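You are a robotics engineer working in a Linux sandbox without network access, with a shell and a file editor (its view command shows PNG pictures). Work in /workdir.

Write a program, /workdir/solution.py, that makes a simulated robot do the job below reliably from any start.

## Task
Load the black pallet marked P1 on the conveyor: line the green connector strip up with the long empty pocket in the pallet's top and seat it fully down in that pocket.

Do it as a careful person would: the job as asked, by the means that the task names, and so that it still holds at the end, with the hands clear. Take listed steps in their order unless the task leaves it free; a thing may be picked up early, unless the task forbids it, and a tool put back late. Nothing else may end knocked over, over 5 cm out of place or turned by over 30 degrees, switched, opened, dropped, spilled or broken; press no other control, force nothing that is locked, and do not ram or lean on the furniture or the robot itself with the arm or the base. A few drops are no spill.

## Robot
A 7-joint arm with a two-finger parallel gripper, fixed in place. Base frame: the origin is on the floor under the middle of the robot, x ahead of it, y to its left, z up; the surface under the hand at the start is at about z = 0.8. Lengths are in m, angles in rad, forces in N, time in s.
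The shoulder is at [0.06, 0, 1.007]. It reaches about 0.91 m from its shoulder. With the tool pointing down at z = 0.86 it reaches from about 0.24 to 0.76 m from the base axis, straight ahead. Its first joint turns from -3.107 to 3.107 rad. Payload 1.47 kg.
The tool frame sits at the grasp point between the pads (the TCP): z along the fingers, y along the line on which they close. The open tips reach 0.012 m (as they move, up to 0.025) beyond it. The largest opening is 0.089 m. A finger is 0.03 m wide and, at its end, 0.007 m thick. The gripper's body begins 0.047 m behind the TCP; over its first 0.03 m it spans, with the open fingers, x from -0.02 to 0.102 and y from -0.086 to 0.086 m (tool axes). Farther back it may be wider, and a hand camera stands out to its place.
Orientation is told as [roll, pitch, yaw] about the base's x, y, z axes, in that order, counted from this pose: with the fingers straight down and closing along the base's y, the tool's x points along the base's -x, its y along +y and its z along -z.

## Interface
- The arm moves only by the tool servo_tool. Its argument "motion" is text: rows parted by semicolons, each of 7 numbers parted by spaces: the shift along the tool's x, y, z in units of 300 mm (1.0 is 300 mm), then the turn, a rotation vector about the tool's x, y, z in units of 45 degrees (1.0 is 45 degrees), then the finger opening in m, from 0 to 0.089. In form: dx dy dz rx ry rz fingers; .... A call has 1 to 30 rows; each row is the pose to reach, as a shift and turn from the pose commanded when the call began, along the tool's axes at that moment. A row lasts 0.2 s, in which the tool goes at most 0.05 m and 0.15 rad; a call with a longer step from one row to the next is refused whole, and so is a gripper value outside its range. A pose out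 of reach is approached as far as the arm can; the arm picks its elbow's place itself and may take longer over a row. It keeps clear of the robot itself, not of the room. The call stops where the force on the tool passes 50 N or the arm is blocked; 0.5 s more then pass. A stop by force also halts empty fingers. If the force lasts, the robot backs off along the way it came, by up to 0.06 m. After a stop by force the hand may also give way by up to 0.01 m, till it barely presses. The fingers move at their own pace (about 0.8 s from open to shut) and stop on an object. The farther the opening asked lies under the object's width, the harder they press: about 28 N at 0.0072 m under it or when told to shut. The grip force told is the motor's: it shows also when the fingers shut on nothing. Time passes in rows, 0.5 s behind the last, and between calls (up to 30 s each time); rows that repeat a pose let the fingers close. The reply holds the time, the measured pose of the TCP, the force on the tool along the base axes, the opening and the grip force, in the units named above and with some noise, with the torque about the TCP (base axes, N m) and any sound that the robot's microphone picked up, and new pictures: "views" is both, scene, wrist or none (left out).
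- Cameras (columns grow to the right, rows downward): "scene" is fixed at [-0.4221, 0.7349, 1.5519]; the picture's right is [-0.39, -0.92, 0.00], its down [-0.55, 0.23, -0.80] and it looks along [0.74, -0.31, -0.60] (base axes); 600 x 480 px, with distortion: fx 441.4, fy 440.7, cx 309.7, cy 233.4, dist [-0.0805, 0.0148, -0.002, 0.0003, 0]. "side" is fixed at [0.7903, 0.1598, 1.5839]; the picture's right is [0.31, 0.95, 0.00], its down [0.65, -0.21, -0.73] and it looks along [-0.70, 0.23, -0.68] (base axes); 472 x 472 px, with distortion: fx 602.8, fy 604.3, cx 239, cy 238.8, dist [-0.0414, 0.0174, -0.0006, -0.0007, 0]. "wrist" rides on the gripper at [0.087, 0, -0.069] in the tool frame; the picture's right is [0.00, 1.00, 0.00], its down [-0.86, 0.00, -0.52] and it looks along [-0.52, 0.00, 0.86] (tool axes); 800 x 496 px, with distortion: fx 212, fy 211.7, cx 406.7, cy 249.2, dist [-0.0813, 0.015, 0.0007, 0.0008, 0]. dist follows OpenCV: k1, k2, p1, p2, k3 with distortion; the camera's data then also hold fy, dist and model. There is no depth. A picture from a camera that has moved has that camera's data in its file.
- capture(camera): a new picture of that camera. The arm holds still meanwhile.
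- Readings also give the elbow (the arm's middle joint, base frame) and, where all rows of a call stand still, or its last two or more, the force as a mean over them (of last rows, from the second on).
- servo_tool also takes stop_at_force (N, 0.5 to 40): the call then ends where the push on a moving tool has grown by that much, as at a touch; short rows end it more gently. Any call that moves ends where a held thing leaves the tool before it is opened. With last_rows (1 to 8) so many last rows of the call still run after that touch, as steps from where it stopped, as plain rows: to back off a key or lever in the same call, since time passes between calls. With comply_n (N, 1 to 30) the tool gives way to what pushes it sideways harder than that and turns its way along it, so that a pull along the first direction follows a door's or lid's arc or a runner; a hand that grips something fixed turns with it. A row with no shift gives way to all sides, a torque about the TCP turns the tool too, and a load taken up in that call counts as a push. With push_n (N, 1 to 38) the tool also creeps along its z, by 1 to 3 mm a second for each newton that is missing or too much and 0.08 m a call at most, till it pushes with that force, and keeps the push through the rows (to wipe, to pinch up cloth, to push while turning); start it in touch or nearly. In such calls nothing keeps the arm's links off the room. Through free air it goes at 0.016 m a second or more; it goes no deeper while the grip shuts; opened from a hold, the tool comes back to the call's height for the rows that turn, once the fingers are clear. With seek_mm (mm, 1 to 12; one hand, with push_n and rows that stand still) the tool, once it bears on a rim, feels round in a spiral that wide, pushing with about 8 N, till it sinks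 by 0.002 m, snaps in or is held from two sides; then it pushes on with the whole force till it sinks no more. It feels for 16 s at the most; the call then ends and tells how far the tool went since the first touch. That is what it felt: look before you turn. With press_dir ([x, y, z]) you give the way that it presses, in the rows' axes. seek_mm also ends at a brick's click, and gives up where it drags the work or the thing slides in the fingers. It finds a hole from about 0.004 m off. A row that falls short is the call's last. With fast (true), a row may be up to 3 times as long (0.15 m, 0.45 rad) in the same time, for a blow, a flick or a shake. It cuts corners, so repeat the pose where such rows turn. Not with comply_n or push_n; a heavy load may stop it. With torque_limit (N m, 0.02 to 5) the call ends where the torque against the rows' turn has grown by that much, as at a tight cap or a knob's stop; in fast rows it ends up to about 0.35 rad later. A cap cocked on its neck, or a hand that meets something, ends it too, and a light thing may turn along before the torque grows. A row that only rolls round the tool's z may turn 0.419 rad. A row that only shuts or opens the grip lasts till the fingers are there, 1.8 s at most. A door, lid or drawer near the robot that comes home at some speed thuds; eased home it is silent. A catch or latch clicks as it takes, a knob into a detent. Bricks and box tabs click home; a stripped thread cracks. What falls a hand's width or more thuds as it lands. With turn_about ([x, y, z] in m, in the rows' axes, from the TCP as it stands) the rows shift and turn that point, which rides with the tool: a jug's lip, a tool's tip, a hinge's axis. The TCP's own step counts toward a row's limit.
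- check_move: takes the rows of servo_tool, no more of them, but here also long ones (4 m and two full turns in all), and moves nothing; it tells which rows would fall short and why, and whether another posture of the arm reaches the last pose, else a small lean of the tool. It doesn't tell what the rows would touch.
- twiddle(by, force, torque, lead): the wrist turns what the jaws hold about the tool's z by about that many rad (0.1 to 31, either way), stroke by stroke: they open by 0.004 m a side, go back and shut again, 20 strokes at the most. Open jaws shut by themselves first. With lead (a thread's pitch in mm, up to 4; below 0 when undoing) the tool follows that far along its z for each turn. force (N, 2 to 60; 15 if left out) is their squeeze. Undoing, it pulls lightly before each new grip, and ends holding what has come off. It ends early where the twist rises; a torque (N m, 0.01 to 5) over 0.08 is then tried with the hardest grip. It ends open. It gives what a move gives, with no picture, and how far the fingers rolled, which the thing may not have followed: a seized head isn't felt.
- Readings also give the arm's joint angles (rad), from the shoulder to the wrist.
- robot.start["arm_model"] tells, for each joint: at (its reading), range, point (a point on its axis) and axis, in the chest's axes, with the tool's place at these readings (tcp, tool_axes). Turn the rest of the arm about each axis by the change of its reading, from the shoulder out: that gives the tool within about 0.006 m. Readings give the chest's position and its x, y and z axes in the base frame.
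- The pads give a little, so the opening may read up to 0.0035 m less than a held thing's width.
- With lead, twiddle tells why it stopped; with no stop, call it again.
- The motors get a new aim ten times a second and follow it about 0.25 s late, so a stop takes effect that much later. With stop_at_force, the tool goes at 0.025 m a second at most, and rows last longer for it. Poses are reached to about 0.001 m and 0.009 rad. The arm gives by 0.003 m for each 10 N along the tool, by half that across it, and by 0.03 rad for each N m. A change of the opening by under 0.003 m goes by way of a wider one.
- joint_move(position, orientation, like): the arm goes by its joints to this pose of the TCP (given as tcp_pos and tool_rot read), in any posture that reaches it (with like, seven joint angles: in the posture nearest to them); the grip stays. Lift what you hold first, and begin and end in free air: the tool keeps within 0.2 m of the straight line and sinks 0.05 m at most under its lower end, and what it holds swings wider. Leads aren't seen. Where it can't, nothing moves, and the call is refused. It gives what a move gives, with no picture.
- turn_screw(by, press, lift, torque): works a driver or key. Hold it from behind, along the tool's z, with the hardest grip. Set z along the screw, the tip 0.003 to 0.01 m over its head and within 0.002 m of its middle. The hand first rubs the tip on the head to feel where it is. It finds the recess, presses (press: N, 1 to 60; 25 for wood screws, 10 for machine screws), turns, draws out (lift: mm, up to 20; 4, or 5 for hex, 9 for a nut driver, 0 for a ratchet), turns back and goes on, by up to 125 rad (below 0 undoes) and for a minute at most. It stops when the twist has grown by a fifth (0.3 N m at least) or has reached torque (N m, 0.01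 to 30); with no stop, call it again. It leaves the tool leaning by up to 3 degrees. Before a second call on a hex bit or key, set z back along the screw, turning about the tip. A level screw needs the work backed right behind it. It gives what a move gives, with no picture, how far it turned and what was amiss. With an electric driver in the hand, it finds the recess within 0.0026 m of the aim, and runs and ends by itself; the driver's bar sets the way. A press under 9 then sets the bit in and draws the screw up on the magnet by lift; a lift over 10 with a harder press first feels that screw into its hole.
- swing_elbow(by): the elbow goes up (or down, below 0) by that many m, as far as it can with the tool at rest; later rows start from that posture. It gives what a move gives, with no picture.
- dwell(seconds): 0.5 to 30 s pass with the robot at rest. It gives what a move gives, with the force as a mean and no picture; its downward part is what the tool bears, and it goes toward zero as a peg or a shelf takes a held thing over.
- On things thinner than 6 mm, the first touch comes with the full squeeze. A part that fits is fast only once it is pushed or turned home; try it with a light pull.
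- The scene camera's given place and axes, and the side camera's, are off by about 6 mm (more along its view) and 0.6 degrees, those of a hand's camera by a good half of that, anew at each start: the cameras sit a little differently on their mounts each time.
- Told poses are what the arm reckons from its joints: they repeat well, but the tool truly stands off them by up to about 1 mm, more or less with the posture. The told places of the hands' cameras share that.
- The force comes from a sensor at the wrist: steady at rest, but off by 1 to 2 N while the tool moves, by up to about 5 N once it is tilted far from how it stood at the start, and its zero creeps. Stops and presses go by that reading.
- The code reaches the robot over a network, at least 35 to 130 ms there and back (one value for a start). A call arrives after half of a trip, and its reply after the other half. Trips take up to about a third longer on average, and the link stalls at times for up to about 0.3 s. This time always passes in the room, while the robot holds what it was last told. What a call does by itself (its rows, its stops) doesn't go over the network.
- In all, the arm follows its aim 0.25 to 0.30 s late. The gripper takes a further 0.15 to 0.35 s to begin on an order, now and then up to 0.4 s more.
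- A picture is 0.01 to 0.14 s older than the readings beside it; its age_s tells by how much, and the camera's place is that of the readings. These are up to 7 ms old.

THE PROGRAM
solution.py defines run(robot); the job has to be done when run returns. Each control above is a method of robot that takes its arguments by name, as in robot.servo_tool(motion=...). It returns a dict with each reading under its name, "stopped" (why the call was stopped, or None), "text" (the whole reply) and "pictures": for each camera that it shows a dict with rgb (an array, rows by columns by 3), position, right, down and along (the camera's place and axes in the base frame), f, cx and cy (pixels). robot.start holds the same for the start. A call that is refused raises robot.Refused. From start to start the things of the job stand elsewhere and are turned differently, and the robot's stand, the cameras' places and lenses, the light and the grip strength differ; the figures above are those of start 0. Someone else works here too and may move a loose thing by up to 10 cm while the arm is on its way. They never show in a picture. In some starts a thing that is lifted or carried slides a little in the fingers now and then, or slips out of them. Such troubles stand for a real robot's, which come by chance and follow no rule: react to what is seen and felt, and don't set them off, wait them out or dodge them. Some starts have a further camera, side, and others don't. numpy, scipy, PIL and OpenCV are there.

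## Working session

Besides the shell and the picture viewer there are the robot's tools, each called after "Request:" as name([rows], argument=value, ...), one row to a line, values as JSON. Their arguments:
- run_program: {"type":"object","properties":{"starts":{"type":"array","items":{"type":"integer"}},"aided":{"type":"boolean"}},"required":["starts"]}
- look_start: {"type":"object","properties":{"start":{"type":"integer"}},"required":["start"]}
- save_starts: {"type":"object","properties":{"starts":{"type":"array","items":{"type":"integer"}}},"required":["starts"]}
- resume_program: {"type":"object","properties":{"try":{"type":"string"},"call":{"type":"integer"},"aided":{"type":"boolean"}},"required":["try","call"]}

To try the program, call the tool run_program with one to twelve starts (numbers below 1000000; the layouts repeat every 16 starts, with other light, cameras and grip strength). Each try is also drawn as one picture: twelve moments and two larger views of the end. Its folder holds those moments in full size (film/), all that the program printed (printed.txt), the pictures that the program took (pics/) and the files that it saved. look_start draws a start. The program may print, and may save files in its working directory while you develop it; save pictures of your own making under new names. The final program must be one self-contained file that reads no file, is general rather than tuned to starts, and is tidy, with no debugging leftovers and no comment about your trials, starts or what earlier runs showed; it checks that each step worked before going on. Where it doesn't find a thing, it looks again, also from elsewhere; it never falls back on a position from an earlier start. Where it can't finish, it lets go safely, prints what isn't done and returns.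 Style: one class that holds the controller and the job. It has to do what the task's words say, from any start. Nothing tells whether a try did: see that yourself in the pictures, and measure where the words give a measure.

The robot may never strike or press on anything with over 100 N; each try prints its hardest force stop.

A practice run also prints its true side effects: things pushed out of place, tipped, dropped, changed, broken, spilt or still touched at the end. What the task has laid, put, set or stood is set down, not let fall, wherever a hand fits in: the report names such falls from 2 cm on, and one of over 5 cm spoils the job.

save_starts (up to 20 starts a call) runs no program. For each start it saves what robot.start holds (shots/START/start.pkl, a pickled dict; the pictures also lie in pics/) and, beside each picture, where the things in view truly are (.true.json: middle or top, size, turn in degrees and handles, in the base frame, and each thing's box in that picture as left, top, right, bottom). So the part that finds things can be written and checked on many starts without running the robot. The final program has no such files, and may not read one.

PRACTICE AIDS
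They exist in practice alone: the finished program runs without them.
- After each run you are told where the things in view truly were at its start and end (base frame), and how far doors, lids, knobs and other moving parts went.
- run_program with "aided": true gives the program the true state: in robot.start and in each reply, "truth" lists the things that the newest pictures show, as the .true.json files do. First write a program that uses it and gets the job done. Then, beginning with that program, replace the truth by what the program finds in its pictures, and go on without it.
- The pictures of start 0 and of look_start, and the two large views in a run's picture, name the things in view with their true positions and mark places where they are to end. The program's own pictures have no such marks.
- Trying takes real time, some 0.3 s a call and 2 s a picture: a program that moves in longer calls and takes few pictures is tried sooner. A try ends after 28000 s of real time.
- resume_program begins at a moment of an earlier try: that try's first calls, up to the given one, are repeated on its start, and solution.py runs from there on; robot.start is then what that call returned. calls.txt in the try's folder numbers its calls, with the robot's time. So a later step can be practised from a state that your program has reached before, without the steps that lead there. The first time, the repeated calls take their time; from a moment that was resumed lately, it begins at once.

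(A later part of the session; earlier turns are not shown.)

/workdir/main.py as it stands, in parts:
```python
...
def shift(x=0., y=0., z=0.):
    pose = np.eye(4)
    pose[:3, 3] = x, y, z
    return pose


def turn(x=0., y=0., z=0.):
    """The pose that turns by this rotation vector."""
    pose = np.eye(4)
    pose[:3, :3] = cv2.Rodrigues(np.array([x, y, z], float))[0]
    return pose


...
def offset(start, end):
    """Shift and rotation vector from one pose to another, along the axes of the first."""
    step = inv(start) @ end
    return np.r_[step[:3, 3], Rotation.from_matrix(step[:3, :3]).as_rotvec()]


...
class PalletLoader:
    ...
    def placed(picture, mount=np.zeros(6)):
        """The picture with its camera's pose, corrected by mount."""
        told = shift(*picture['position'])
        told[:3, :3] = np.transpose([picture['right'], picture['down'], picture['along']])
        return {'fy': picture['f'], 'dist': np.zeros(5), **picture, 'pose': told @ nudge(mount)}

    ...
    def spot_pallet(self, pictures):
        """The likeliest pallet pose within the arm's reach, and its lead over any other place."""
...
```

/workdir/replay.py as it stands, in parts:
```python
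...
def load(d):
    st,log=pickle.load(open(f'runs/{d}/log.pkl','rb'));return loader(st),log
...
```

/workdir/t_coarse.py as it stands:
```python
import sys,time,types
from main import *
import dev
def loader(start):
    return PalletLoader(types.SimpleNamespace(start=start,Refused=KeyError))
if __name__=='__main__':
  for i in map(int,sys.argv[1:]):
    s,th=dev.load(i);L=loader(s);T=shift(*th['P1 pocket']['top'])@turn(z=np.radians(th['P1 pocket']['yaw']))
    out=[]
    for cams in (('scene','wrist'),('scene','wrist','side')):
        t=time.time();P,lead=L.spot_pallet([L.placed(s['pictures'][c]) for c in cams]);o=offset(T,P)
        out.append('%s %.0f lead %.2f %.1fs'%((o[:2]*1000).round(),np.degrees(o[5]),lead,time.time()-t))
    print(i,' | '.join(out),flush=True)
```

View /workdir/runs/013_start96/film.png

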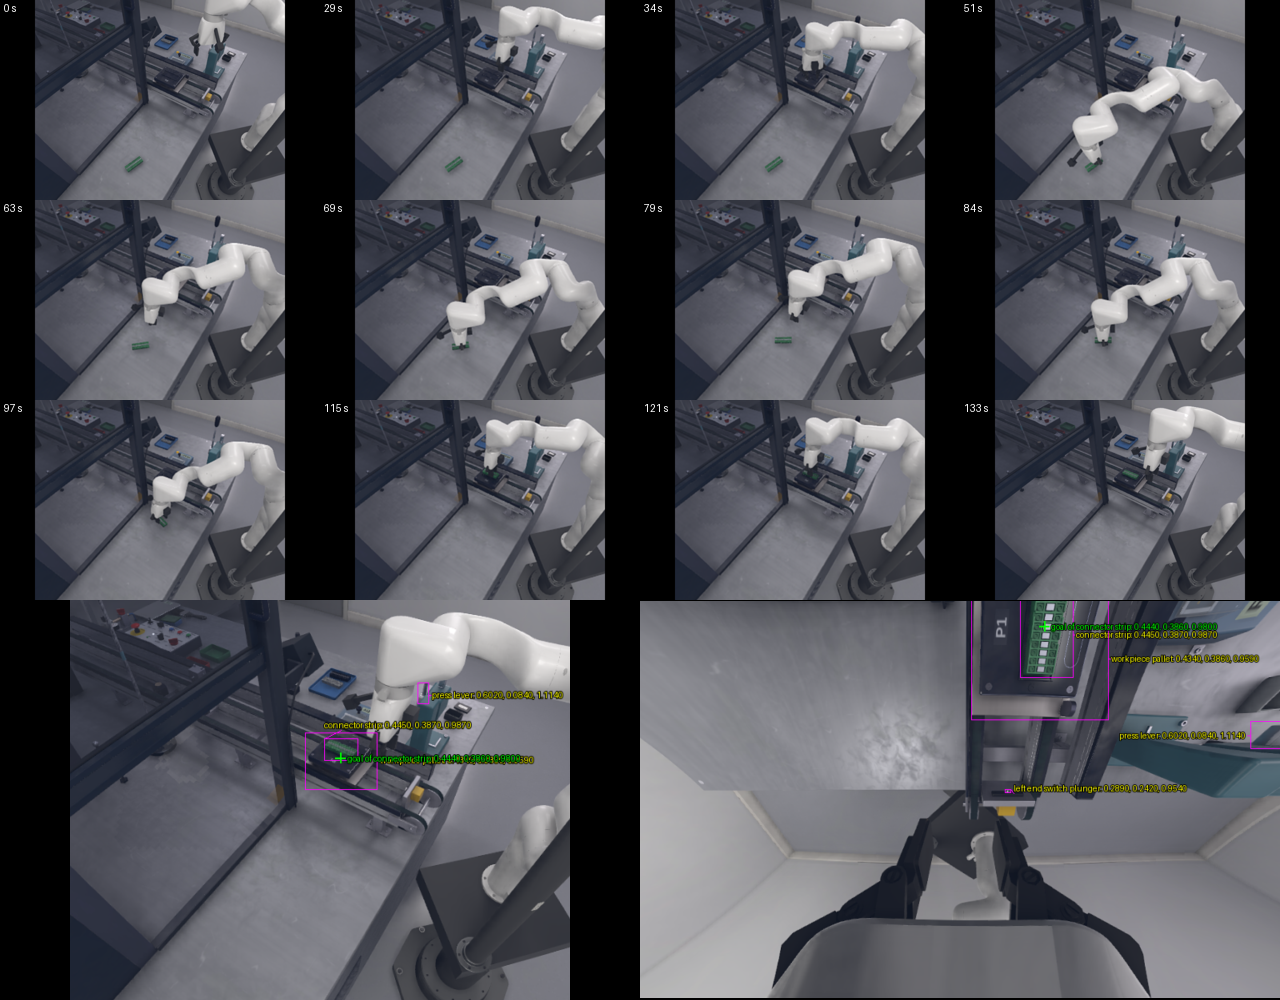

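```bash
cd /workdir && cut -c1-170 runs/013_start96/calls.txt | head -100; ls runs/013_start96/pics | wc -l
```

```text
1 1.8 s servo_tool
2 18.3 s servo_tool
3 18.4 s capture
4 19.6 s joint_move
5 20.6 s servo_tool
6 20.7 s capture
7 29.1 s servo_tool
8 29.2 s capture
9 31.9 s servo_tool
10 32.0 s capture
11 34.3 s servo_tool
12 34.4 s capture
13 36.6 s servo_tool
14 36.7 s capture
15 38.9 s servo_tool
16 39.0 s capture
17 41.5 s servo_tool
18 41.5 s capture
19 45.4 s capture
20 51.1 s servo_tool
21 51.2 s capture
22 52.6 s joint_move
23 53.6 s servo_tool
24 53.7 s capture
25 55.0 s servo_tool
26 56.6 s servo_tool
27 56.6 s capture
28 58.5 s servo_tool
29 60.0 s servo_tool
30 60.1 s capture
31 62.8 s servo_tool
32 64.8 s servo_tool
33 65.8 s servo_tool
34 65.9 s capture
35 67.6 s servo_tool
36 67.7 s capture
37 69.2 s servo_tool
38 71.0 s servo_tool
39 71.1 s capture
40 72.8 s servo_tool
41 74.2 s servo_tool
42 74.3 s capture
43 76.4 s servo_tool
44 78.2 s servo_tool
45 79.2 s servo_tool
46 79.3 s capture
47 81.2 s servo_tool
48 81.3 s capture
49 82.6 s servo_tool
50 84.4 s servo_tool
51 84.5 s capture
52 86.4 s servo_tool
53 87.8 s servo_tool
54 87.9 s capture
55 91.2 s servo_tool
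56 93.0 s servo_tool
57 94.0 s servo_tool
58 94.1 s capture
59 96.1 s servo_tool
60 96.2 s capture
61 97.5 s servo_tool
62 99.1 s servo_tool
63 99.2 s capture
64 101.0 s servo_tool
65 102.5 s servo_tool
66 102.5 s capture
67 108.3 s servo_tool
68 108.4 s capture
69 109.4 s servo_tool
70 109.5 s capture
71 110.4 s servo_tool
72 110.5 s capture
73 111.4 s servo_tool
74 111.5 s capture
75 112.5 s servo_tool
76 112.6 s capture
77 113.5 s servo_tool
78 113.6 s capture
79 114.6 s servo_tool
80 114.7 s capture
81 118.2 s servo_tool
82 118.3 s capture
83 120.0 s servo_tool
84 121.0 s servo_tool
85 122.7 s servo_tool
86 122.8 s capture
87 124.0 s servo_tool
88 124.1 s capture
89 126.4 s servo_tool
90 126.4 s capture
91 130.2 s servo_tool
92 130.2 s capture
93 133.0 s servo_tool
80
```

```bash
cd /workdir && cut -c1-170 runs/013_start99/calls.txt | sed -n 17,48p | tr '\n' ';'; ls runs/013_start99/pics | tr '\n' ' '
```

```text
17 36.0 s capture;18 60.5 s servo_tool;19 62.1 s servo_tool;20 62.2 s capture;21 64.4 s servo_tool;22 64.5 s capture;23 66.5 s joint_move;24 67.5 s servo_tool;25 67.6 s capture;26 69.9 s servo_tool;27 69.9 s capture;28 72.2 s servo_tool;29 72.3 s capture;30 74.8 s servo_tool;31 74.8 s capture;32 78.6 s capture;33 83.8 s servo_tool;34 83.8 s capture;35 85.2 s servo_tool;36 86.9 s servo_tool;37 86.9 s capture;38 88.7 s servo_tool;39 88.8 s capture;40 90.4 s servo_tool;41 90.4 s capture;42 91.8 s servo_tool;43 93.4 s servo_tool;44 93.5 s capture;45 95.5 s servo_tool;46 96.9 s servo_tool;47 97.0 s capture;48 103.8 s servo_tool;000_scene.json 000_scene.png 000_side.json 000_side.png 000_wrist.json 000_wrist.png 004_wrist.json 004_wrist.png 007_wrist.json 007_wrist.png 010_wrist.json 010_wrist.png 012_wrist.json 012_wrist.png 014_wrist.json 014_wrist.png 017_wrist.json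 017_wrist.png 020_wrist.json 020_wrist.png 024_wrist.json 024_wrist.png 026_wrist.json 026_wrist.png 030_wrist.json 030_wrist.png 032_wrist.json 032_wrist.png 035_wrist.json 035_wrist.png 037_wrist.json 037_wrist.png 038_wrist.json 038_wrist.png 042_wrist.json 042_wrist.png 045_wrist.json 045_wrist.png 047_wrist.json 047_wrist.png 050_wrist.json 050_wrist.png 053_wrist.json 053_wrist.png 057_wrist.json 057_wrist.png 061_wrist.json 061_wrist.png 063_wrist.json 063_wrist.png 066_wrist.json 066_wrist.png 070_wrist.json 070_wrist.png 073_wrist.json 073_wrist.png 075_wrist.json 075_wrist.png 078_wrist.json 078_wrist.png 
```

View /workdir/runs/013_start99/film.png

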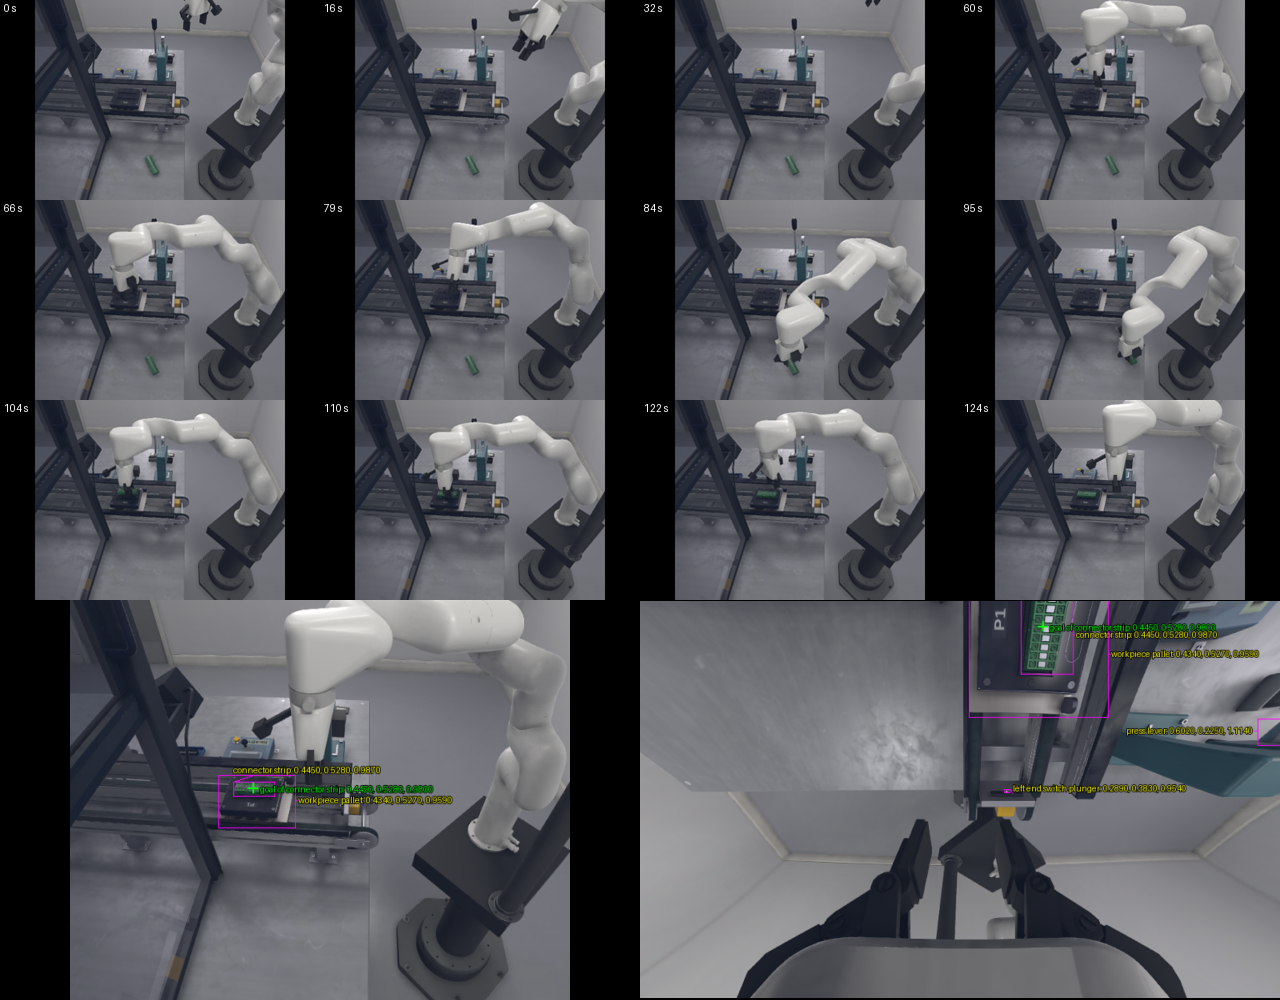

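```bash
cd /workdir && python - <<'EOF'
import cv2,numpy as np
ims=[cv2.imread(f'runs/013_start99/pics/{k:03d}_wrist.png')[20:400,230:580] for k in (42,45,47,50,53,57)]
cv2.imwrite('pics/m99.png',np.vstack([np.hstack(ims[:3]),np.hstack(ims[3:])]))
EOF
cat runs/013_start99/pics/045_wrist.json | head -c 600
```

```text
{"position": [0.2365, 0.5947, 0.8988], "right": [-0.2144, -0.9767, -0.0032], "down": [-0.8349, 0.1817, 0.5196], "along": [-0.5069, 0.1141, -0.8544], "f": 212.0, "cx": 406.7, "cy": 249.2, "fy": 211.7, "dist": [-0.0813, 0.015, 0.0007, 0.0008, 0], "model": "radial", "age_s": 0.091}
```

View /workdir/pics/m99.png

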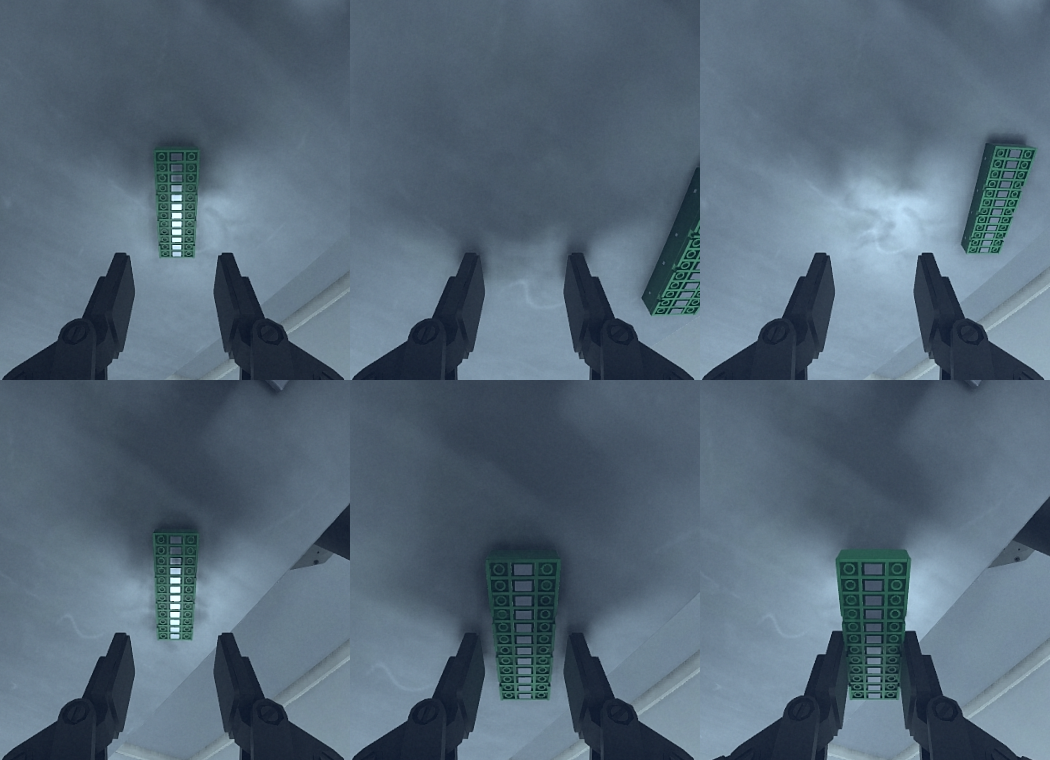

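Request:
run_program(starts=[104,105,106,107,108,109,110,111])

```text
start 104: the program ran to its end; ended at 86 s after 45 calls; force stops 0; side effects: none; picture: runs/014_start104/film.png
truly, at the start (base frame, m): connector strip middle [0.128, 0.579, 0.807], turned -38.0 degrees; P1 pocket top [0.374, 0.457, 0.98], turned 45.0 degrees; left end switch plunger middle [0.218, 0.312, 0.954], slid to -0.0 (shut 0.0, open 0.004)
truly, at the end (base frame, m): connector strip middle [0.374, 0.457, 0.987], turned -135.0 degrees; P1 pocket top [0.374, 0.457, 0.98], turned 45.0 degrees; left end switch plunger middle [0.218, 0.312, 0.954], slid to -0.0 (shut 0.0, open 0.004); workpiece pallet middle [0.364, 0.457, 0.959], turned 45.0 degrees; press lever middle [0.531, 0.155, 1.114], turned to -0.0 degrees (shut 0.0, open 100.0)
truly, parts that move: left end switch plunger slides from 0 (shut) to 4 (open) mm: -0 at the start, -0 to -0 on the way, -0 at the end; press lever turns from 0 (shut) to 100 (open) degrees: -0 at the start, -0 to -0 on the way, -0 at the end; press ram slides from 0 (shut) to 52 (open) mm: 0 at the start, 0 to 0 on the way, 0 at the end; tester lid turns from 0 (shut) to 100 (open) degrees: -0 at the start, -0 to -0 on the way, -0 at the end; test button slides from 0 (shut) to 4 (open) mm: -0 at the start, -0 to -0 on the way, -0 at the end
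Done: the strip is seated in P1.

start 105: the program ran to its end; ended at 99 s after 64 calls; force stops 0; side effects: none; picture: runs/014_start105/film.png
truly, at the start (base frame, m): connector strip middle [0.151, 0.399, 0.807], turned 111.0 degrees; P1 pocket top [0.48, 0.351, 0.98], turned 45.0 degrees
truly, at the end (base frame, m): connector strip middle [0.481, 0.351, 0.987], turned 45.0 degrees; P1 pocket top [0.48, 0.351, 0.98], turned 45.0 degrees; left end switch plunger middle [0.324, 0.206, 0.954], slid to -0.0 (shut 0.0, open 0.004); workpiece pallet middle [0.47, 0.351, 0.959], turned 45.0 degrees; press lever middle [0.637, 0.049, 1.114], turned to -0.0 degrees (shut 0.0, open 100.0)
truly, parts that move: press lever turns from 0 (shut) to 100 (open) degrees: -0 at the start, -0 to -0 on the way, -0 at the end; press ram slides from 0 (shut) to 52 (open) mm: 0 at the start, 0 to 0 on the way, 0 at the end; tester lid turns from 0 (shut) to 100 (open) degrees: -0 at the start, -0 to -0 on the way, -0 at the end; left end switch plunger slides from 0 (shut) to 4 (open) mm: -0 at the start, -0 to -0 on the way, -0 at the end; test button slides from 0 (shut) to 4 (open) mm: -0 at the start, -0 to -0 on the way, -0 at the end
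Setback: the strip slipped out of the fingers.
Done: the strip is seated in P1.

start 106: the program ran to its end; ended at 91 s after 50 calls; force stops 0; side effects: none; picture: runs/014_start106/film.png
truly, at the start (base frame, m): connector strip middle [-0.005, 0.795, 0.807], turned 138.0 degrees; P1 pocket top [0.48, 0.422, 0.98], turned 45.0 degrees; press lever middle [0.637, 0.119, 1.114], turned to -0.0 degrees (shut 0.0, open 100.0); left end switch plunger middle [0.324, 0.277, 0.954], slid to -0.0 (shut 0.0, open 0.004); press ram middle [0.633, 0.067, 0.995], slid to 0.0 (shut 0.0, open 0.052); workpiece pallet middle [0.47, 0.421, 0.959], turned 45.0 degrees
truly, at the end (base frame, m): connector strip middle [0.48, 0.422, 0.987], turned 45.0 degrees; P1 pocket top [0.48, 0.422, 0.98], turned 45.0 degrees; left end switch plunger middle [0.324, 0.277, 0.954], slid to -0.0 (shut 0.0, open 0.004); workpiece pallet middle [0.47, 0.421, 0.959], turned 45.0 degrees; press lever middle [0.637, 0.119, 1.114], turned to -0.0 degrees (shut 0.0, open 100.0)
truly, parts that move: press lever turns from 0 (shut) to 100 (open) degrees: -0 at the start, -0 to -0 on the way, -0 at the end; left end switch plunger slides from 0 (shut) to 4 (open) mm: -0 at the start, -0 to -0 on the way, -0 at the end; press ram slides from 0 (shut) to 52 (open) mm: 0 at the start, 0 to 0 on the way, 0 at the end; tester lid turns from 0 (shut) to 100 (open) degrees: -0 at the start, -0 to -0 on the way, -0 at the end; test button slides from 0 (shut) to 4 (open) mm: -0 at the start, -0 to -0 on the way, -0 at the end
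Done: the strip is seated in P1.

start 107: the program ran to its end; ended at 149 s after 77 calls; force stops 0; side effects: none; picture: runs/014_start107/film.png
truly, at the start (base frame, m): connector strip middle [0.0, 0.747, 0.807], turned -4.0 degrees; P1 pocket top [0.338, 0.492, 0.98], turned 45.0 degrees; press lever middle [0.496, 0.19, 1.114], turned to -0.0 degrees (shut 0.0, open 100.0); press ram middle [0.491, 0.138, 0.995], slid to 0.0 (shut 0.0, open 0.052); workpiece pallet middle [0.328, 0.492, 0.959], turned 45.0 degrees
truly, at the end (base frame, m): connector strip middle [0.339, 0.493, 0.987], turned -135.0 degrees; P1 pocket top [0.338, 0.492, 0.98], turned 45.0 degrees; left end switch plunger middle [0.183, 0.348, 0.954], slid to -0.0 (shut 0.0, open 0.004); workpiece pallet middle [0.328, 0.492, 0.959], turned 45.0 degrees; press lever middle [0.496, 0.19, 1.114], turned to -0.0 degrees (shut 0.0, open 100.0)
truly, parts that move: press lever turns from 0 (shut) to 100 (open) degrees: -0 at the start, -0 to -0 on the way, -0 at the end; press ram slides from 0 (shut) to 52 (open) mm: 0 at the start, 0 to 0 on the way, 0 at the end; tester lid turns from 0 (shut) to 100 (open) degrees: -0 at the start, -0 to -0 on the way, -0 at the end; left end switch plunger slides from 0 (shut) to 4 (open) mm: -0 at the start, -0 to -0 on the way, -0 at the end; test button slides from 0 (shut) to 4 (open) mm: -0 at the start, -0 to -0 on the way, -0 at the end
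Done: the strip is seated in P1.

start 108: the program ran to its end; ended at 80 s after 44 calls; force stops 0; side effects: none; picture: runs/014_start108/film.png
truly, at the start (base frame, m): connector strip middle [0.048, 0.597, 0.807], turned -159.0 degrees; P1 pocket top [0.338, 0.492, 0.98], turned 45.0 degrees; press lever middle [0.496, 0.19, 1.114], turned to -0.0 degrees (shut 0.0, open 100.0); press ram middle [0.491, 0.138, 0.995], slid to 0.0 (shut 0.0, open 0.052); left end switch plunger middle [0.183, 0.348, 0.954], slid to -0.0 (shut 0.0, open 0.004)
truly, at the end (base frame, m): connector strip middle [0.339, 0.493, 0.987], turned -135.0 degrees; P1 pocket top [0.338, 0.492, 0.98], turned 45.0 degrees; left end switch plunger middle [0.183, 0.348, 0.954], slid to -0.0 (shut 0.0, open 0.004); workpiece pallet middle [0.328, 0.492, 0.959], turned 45.0 degrees; press lever middle [0.496, 0.19, 1.114], turned to -0.0 degrees (shut 0.0, open 100.0)
truly, parts that move: press lever turns from 0 (shut) to 100 (open) degrees: -0 at the start, -0 to -0 on the way, -0 at the end; press ram slides from 0 (shut) to 52 (open) mm: 0 at the start, 0 to 0 on the way, 0 at the end; left end switch plunger slides from 0 (shut) to 4 (open) mm: -0 at the start, -0 to -0 on the way, -0 at the end; tester lid turns from 0 (shut) to 100 (open) degrees: -0 at the start, -0 to -0 on the way, -0 at the end; test button slides from 0 (shut) to 4 (open) mm: -0 at the start, -0 to -0 on the way, -0 at the end
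Done: the strip is seated in P1.

start 109: the program ran to its end; ended at 95 s after 50 calls; force stops 0; side effects: none; picture: runs/014_start109/film.png
truly, at the start (base frame, m): connector strip middle [0.571, 0.431, 0.807], turned -24.0 degrees; P1 pocket top [0.538, 0.109, 0.98], turned 0.0 degrees; press lever middle [0.435, -0.216, 1.114], turned to -0.0 degrees (shut 0.0, open 100.0); press ram middle [0.395, -0.25, 0.995], slid to 0.0 (shut 0.0, open 0.052); workpiece pallet middle [0.53, 0.116, 0.959], turned 0.0 degrees
truly, at the end (base frame, m): connector strip middle [0.538, 0.109, 0.987], turned -180.0 degrees; P1 pocket top [0.538, 0.109, 0.98], turned 0.0 degrees; left end switch plunger middle [0.325, 0.117, 0.954], slid to -0.0 (shut 0.0, open 0.004); workpiece pallet middle [0.53, 0.116, 0.959], turned 0.0 degrees; press lever middle [0.435, -0.216, 1.114], turned to -0.0 degrees (shut 0.0, open 100.0)
truly, parts that move: press lever turns from 0 (shut) to 100 (open) degrees: -0 at the start, -0 to -0 on the way, -0 at the end; press ram slides from 0 (shut) to 52 (open) mm: 0 at the start, 0 to 0 on the way, 0 at the end; tester lid turns from 0 (shut) to 100 (open) degrees: -0 at the start, -0 to -0 on the way, -0 at the end; left end switch plunger slides from 0 (shut) to 4 (open) mm: -0 at the start, -0 to -0 on the way, -0 at the end; test button slides from 0 (shut) to 4 (open) mm: -0 at the start, -0 to -0 on the way, -0 at the end
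Done: the strip is seated in P1.

start 110: the program ran to its end; ended at 103 s after 59 calls; force stops 0; side effects: none; picture: runs/014_start110/film.png
truly, at the start (base frame, m): connector strip middle [0.313, 0.537, 0.807], turned 128.0 degrees; P1 pocket top [0.48, 0.422, 0.98], turned 45.0 degrees; left end switch plunger middle [0.324, 0.277, 0.954], slid to -0.0 (shut 0.0, open 0.004); workpiece pallet middle [0.47, 0.421, 0.959], turned 45.0 degrees; press lever middle [0.637, 0.119, 1.114], turned to -0.0 degrees (shut 0.0, open 100.0)
truly, at the end (base frame, m): connector strip middle [0.48, 0.421, 0.987], turned 45.0 degrees; P1 pocket top [0.48, 0.422, 0.98], turned 45.0 degrees; left end switch plunger middle [0.324, 0.277, 0.954], slid to -0.0 (shut 0.0, open 0.004); workpiece pallet middle [0.47, 0.421, 0.959], turned 45.0 degrees; press lever middle [0.637, 0.119, 1.114], turned to -0.0 degrees (shut 0.0, open 100.0)
truly, parts that move: left end switch plunger slides from 0 (shut) to 4 (open) mm: -0 at the start, -0 to -0 on the way, -0 at the end; press lever turns from 0 (shut) to 100 (open) degrees: -0 at the start, -0 to -0 on the way, -0 at the end; press ram slides from 0 (shut) to 52 (open) mm: 0 at the start, 0 to 0 on the way, 0 at the end; tester lid turns from 0 (shut) to 100 (open) degrees: -0 at the start, -0 to -0 on the way, -0 at the end; test button slides from 0 (shut) to 4 (open) mm: -0 at the start, -0 to -0 on the way, -0 at the end
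Setback: the strip slipped out of the fingers.
Done: the strip is seated in P1.

start 111: the program ran to its end; ended at 119 s after 68 calls; force stops 0; side effects: none; picture: runs/014_start111/film.png
truly, at the start (base frame, m): connector strip middle [0.164, 0.443, 0.807], turned 128.0 degrees; P1 pocket top [0.445, 0.528, 0.98], turned 45.0 degrees; press lever middle [0.602, 0.225, 1.114], turned to -0.0 degrees (shut 0.0, open 100.0); press ram middle [0.598, 0.173, 0.995], slid to 0.0 (shut 0.0, open 0.052)
truly, at the end (base frame, m): connector strip middle [0.445, 0.528, 0.987], turned 45.0 degrees; P1 pocket top [0.445, 0.528, 0.98], turned 45.0 degrees; left end switch plunger middle [0.289, 0.383, 0.954], slid to -0.0 (shut 0.0, open 0.004); workpiece pallet middle [0.434, 0.527, 0.959], turned 45.0 degrees; press lever middle [0.602, 0.225, 1.114], turned to -0.0 degrees (shut 0.0, open 100.0)
truly, parts that move: press lever turns from 0 (shut) to 100 (open) degrees: -0 at the start, -0 to -0 on the way, -0 at the end; press ram slides from 0 (shut) to 52 (open) mm: 0 at the start, 0 to 0 on the way, 0 at the end; tester lid turns from 0 (shut) to 100 (open) degrees: -0 at the start, -0 to -0 on the way, -0 at the end; left end switch plunger slides from 0 (shut) to 4 (open) mm: -0 at the start, -0 to -0 on the way, -0 at the end; test button slides from 0 (shut) to 4 (open) mm: -0 at the start, -0 to -0 on the way, -0 at the end
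Setback: the strip sits awkwardly in the fingers.
Done: the strip is seated in P1.
```

```bash
cd /workdir && cat > ends.py <<'EOF'
import sys,glob,cv2,numpy as np
ds=sorted([d for p in sys.argv[1:] for d in glob.glob(f'runs/{p}_*')],key=lambda d:(d.split('/')[1][:3],int(d.split('start')[1])))
ims=[]
for d in ds:
    f=sorted(glob.glob(d+'/pics/*_wrist.png'))[-3]
    im=cv2.imread(f)[60:280,345:470];im=cv2.resize(im,None,fx=1.3,fy=1.3,interpolation=cv2.INTER_CUBIC)
    im=np.clip(im*(95/im.mean()),0,255).astype(np.uint8)
    cv2.putText(im,d.split('start')[1],(3,16),0,.55,(0,255,255),2);ims.append(im)
while len(ims)%8: ims.append(ims[0]*0)
cv2.imwrite('pics/ends.png',np.vstack([np.hstack(ims[k:k+8]) for k in range(0,len(ims),8)]))
EOF
python ends.py 013 014; for s in 107 111; do cut -d' ' -f1,2,4 runs/014_start$s/calls.txt | sed 's/servo_tool/s/;s/capture/C/' | tr '\n' ';'; echo; done
```

```text
1 2.1 s;2 16.3 s;3 16.4 C;4 18.5 joint_move;5 20.4 s;6 20.5 C;7 28.0 s;8 28.1 C;9 29.2 s;10 29.4 C;11 31.6 s;12 31.7 C;13 34.0 s;14 34.1 C;15 36.7 joint_move;16 37.8 s;17 37.9 C;18 62.5 s;19 62.6 C;20 67.2 joint_move;21 68.3 s;22 68.4 C;23 70.7 s;24 70.8 C;25 73.1 s;26 73.2 C;27 75.5 s;28 75.6 C;29 78.1 s;30 78.2 C;31 82.5 C;32 89.5 s;33 89.6 C;34 91.6 s;35 93.0 s;36 94.8 s;37 98.5 s;38 100.0 s;39 101.8 s;40 102.8 s;41 103.0 C;42 104.5 joint_move;43 105.5 s;44 105.6 C;45 107.0 s;46 108.9 s;47 109.0 C;48 110.8 s;49 112.2 s;50 112.3 C;51 119.3 s;52 122.4 s;53 122.5 C;54 123.5 s;55 123.6 C;56 124.7 s;57 124.8 C;58 125.8 s;59 125.9 C;60 127.1 s;61 127.1 C;62 128.2 s;63 128.3 C;64 131.9 s;65 132.0 C;66 133.7 s;67 134.9 s;68 136.8 s;69 136.9 C;70 138.6 joint_move;71 139.7 s;72 139.8 C;73 142.1 s;74 142.2 C;75 145.9 s;76 146.0 C;77 148.8 s;
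1 1.8 s;2 16.1 s;3 16.1 C;4 18.3 joint_move;5 19.3 s;6 19.4 C;7 29.6 s;8 29.6 C;9 32.1 s;10 32.2 C;11 34.5 s;12 34.6 C;13 36.9 s;14 37.0 C;15 39.3 s;16 39.4 C;17 41.9 s;18 42.0 C;19 45.1 C;20 47.5 s;21 47.6 C;22 51.3 s;23 51.4 C;24 52.8 s;25 54.5 s;26 54.6 C;27 56.6 s;28 58.0 s;29 58.1 C;30 65.0 s;31 66.7 s;32 66.8 C;33 68.2 s;34 69.0 s;35 69.1 C;36 75.3 s;37 76.6 s;38 78.7 s;39 80.3 s;40 81.5 s;41 83.3 s;42 84.4 s;43 84.5 C;44 85.7 s;45 85.8 C;46 87.2 s;47 88.8 s;48 89.0 C;49 90.9 s;50 92.4 s;51 92.5 C;52 98.6 s;53 98.7 C;54 99.7 s;55 99.8 C;56 103.8 s;57 103.9 C;58 105.8 s;59 106.9 s;60 108.7 s;61 108.8 C;62 110.2 s;63 110.3 C;64 112.7 s;65 112.8 C;66 116.5 s;67 116.6 C;68 119.4 s;
```

View /workdir/pics/ends.png

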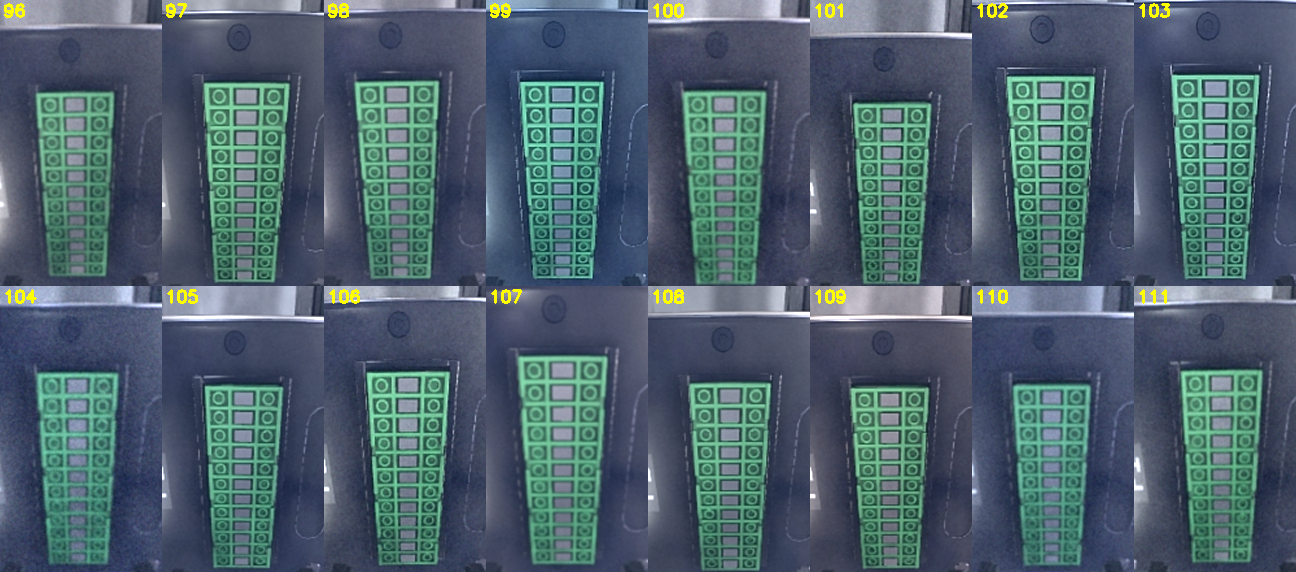

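```bash
cd /workdir && cat > t_lead.py <<'EOF'
import os;os.environ['OMP_NUM_THREADS']=os.environ['OPENBLAS_NUM_THREADS']='1'
from replay import *
import json,multiprocessing as mp
cv2.setNumThreads(1)
POCK={i:dev.load(i)[1]['P1 pocket'] for i in range(16)}
def pic(f):
    p=json.load(open(f[:-4]+'.json'));p['rgb']=cv2.imread(f)[...,::-1];return p
def one(d):
    n=int(d.split('start')[1]);fs=[f for f in sorted(glob.glob(d+'/pics/*_wrist.png'))][1:]
    ps=[p for p in map(pic,fs[:8]) if p['position'][2]>1.35]
    L=loader(dev.load(0)[0]);p=POCK[n%16];T=shift(*p['top'])@turn(z=np.radians(p['yaw']));out=[]
    for k in sorted({2,len(ps)}):
        P,lead=L.spot_pallet([L.placed(p) for p in ps[:k]]);o=offset(T,P)
        out.append(f"{k}:{'ok ' if norm(o[:2])<.03 and abs(o[5])<.16 else 'BAD'}{lead:.2f}({o[0]*1e3:.0f},{o[1]*1e3:.0f},{np.degrees(o[5]):.0f})")
    b=np.mean([np.arctan2(p['position'][1],p['position'][0]) for p in ps[:2]])
    return f"{n:3d} az{np.arctan2(T[1,3],T[0,3]):.2f} guess {b:.2f} "+' '.join(out)
if __name__=='__main__':
    ds=[d for p in sys.argv[1:] for d in sorted(glob.glob(f'runs/{p}_*'))]
    with mp.Pool(2) as p:
        for r in p.imap(one,ds): print(r,flush=True)
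EOF
time python t_lead.py 013 014; ls runs/014_start111/pics | grep png | tr '\n' ' '; echo;  ls runs/014_start107/pics | grep png | tr '\n' ' '
```

```text
100 az0.80 guess 0.80 2:ok 1.35(-2,5,-3)
101 az0.10 guess 0.10 2:ok 1.73(-3,-3,0)
102 az0.97 guess 0.97 2:ok 1.05(7,4,3) 7:ok 1.37(7,4,3)
103 az0.65 guess 0.65 2:ok 1.51(11,-2,-3)
 96 az0.72 guess 0.72 2:ok 1.55(1,1,-3)
 97 az0.95 guess 0.95 2:ok 1.39(-1,1,-3)
 98 az-0.53 guess -0.53 2:ok 1.84(8,1,0)
 99 az0.87 guess 0.87 2:ok 1.09(2,4,-3) 7:ok 1.26(5,6,-3)
104 az0.88 guess 0.88 2:ok 1.32(-2,1,-3)
105 az0.63 guess 0.62 2:ok 1.63(-5,1,-3)
106 az0.72 guess 0.72 2:ok 1.43(1,1,-3)
107 az0.97 guess 0.96 2:ok 1.19(10,7,3) 7:ok 1.28(10,7,3)
108 az0.97 guess 0.97 2:ok 1.47(-1,-4,3)
109 az0.20 guess 0.21 2:ok 1.75(-6,3,0)
110 az0.72 guess 0.72 2:ok 1.44(1,1,-3)
111 az0.87 guess 0.86 2:ok 1.29(2,-8,3)
000_scene.png 000_side.png 000_wrist.png 004_wrist.png 007_wrist.png 010_wrist.png 012_wrist.png 014_wrist.png 017_wrist.png 019_wrist.png 022_wrist.png 023_wrist.png 026_wrist.png 028_wrist.png 032_wrist.png 036_wrist.png 040_wrist.png 043_wrist.png 053_wrist.png 055_wrist.png 059_wrist.png 063_wrist.png 066_wrist.png 068_wrist.png 070_wrist.png 075_wrist.png 078_wrist.png 080_wrist.png 083_wrist.png 
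000_scene.png 000_side.png 000_wrist.png 004_wrist.png 007_wrist.png 010_wrist.png 012_wrist.png 014_wrist.png 017_wrist.png 020_wrist.png 023_wrist.png 027_wrist.png 029_wrist.png 031_wrist.png 034_wrist.png 036_wrist.png 037_wrist.png 041_wrist.png 051_wrist.png 055_wrist.png 058_wrist.png 062_wrist.png 066_wrist.png 068_wrist.png 070_wrist.png 073_wrist.png 075_wrist.png 077_wrist.png 079_wrist.png 084_wrist.png 087_wrist.png 090_wrist.png 092_wrist.png 
real	1m19.723s
user	2m33.633s
sys	0m2.355s
```

```bash
cd /workdir && python - <<'EOF'
import cv2,numpy as np
def g(s,k,crop=(slice(20,400),slice(230,580))):
    im=cv2.imread(f'runs/014_start{s}/pics/{k:03d}_wrist.png')[crop].copy();cv2.putText(im,f'{s}/{k}',(3,16),0,.55,(0,255,255),2);return im
ims=[g(111,k) for k in (32,36,40,43)]+[g(107,k) for k in (41,51,66,75)]
cv2.imwrite('pics/m.png',np.vstack([np.hstack(ims[:4]),np.hstack(ims[4:])]))
ims=[cv2.imread(f'runs/013_start102/pics/{k}') for k in sorted(f for f in __import__('os').listdir('runs/013_start102/pics') if f.endswith('wrist.png'))[1:3]]
cv2.imwrite('pics/m2.png',np.hstack(ims))
EOF
```

```text
(no output)
```

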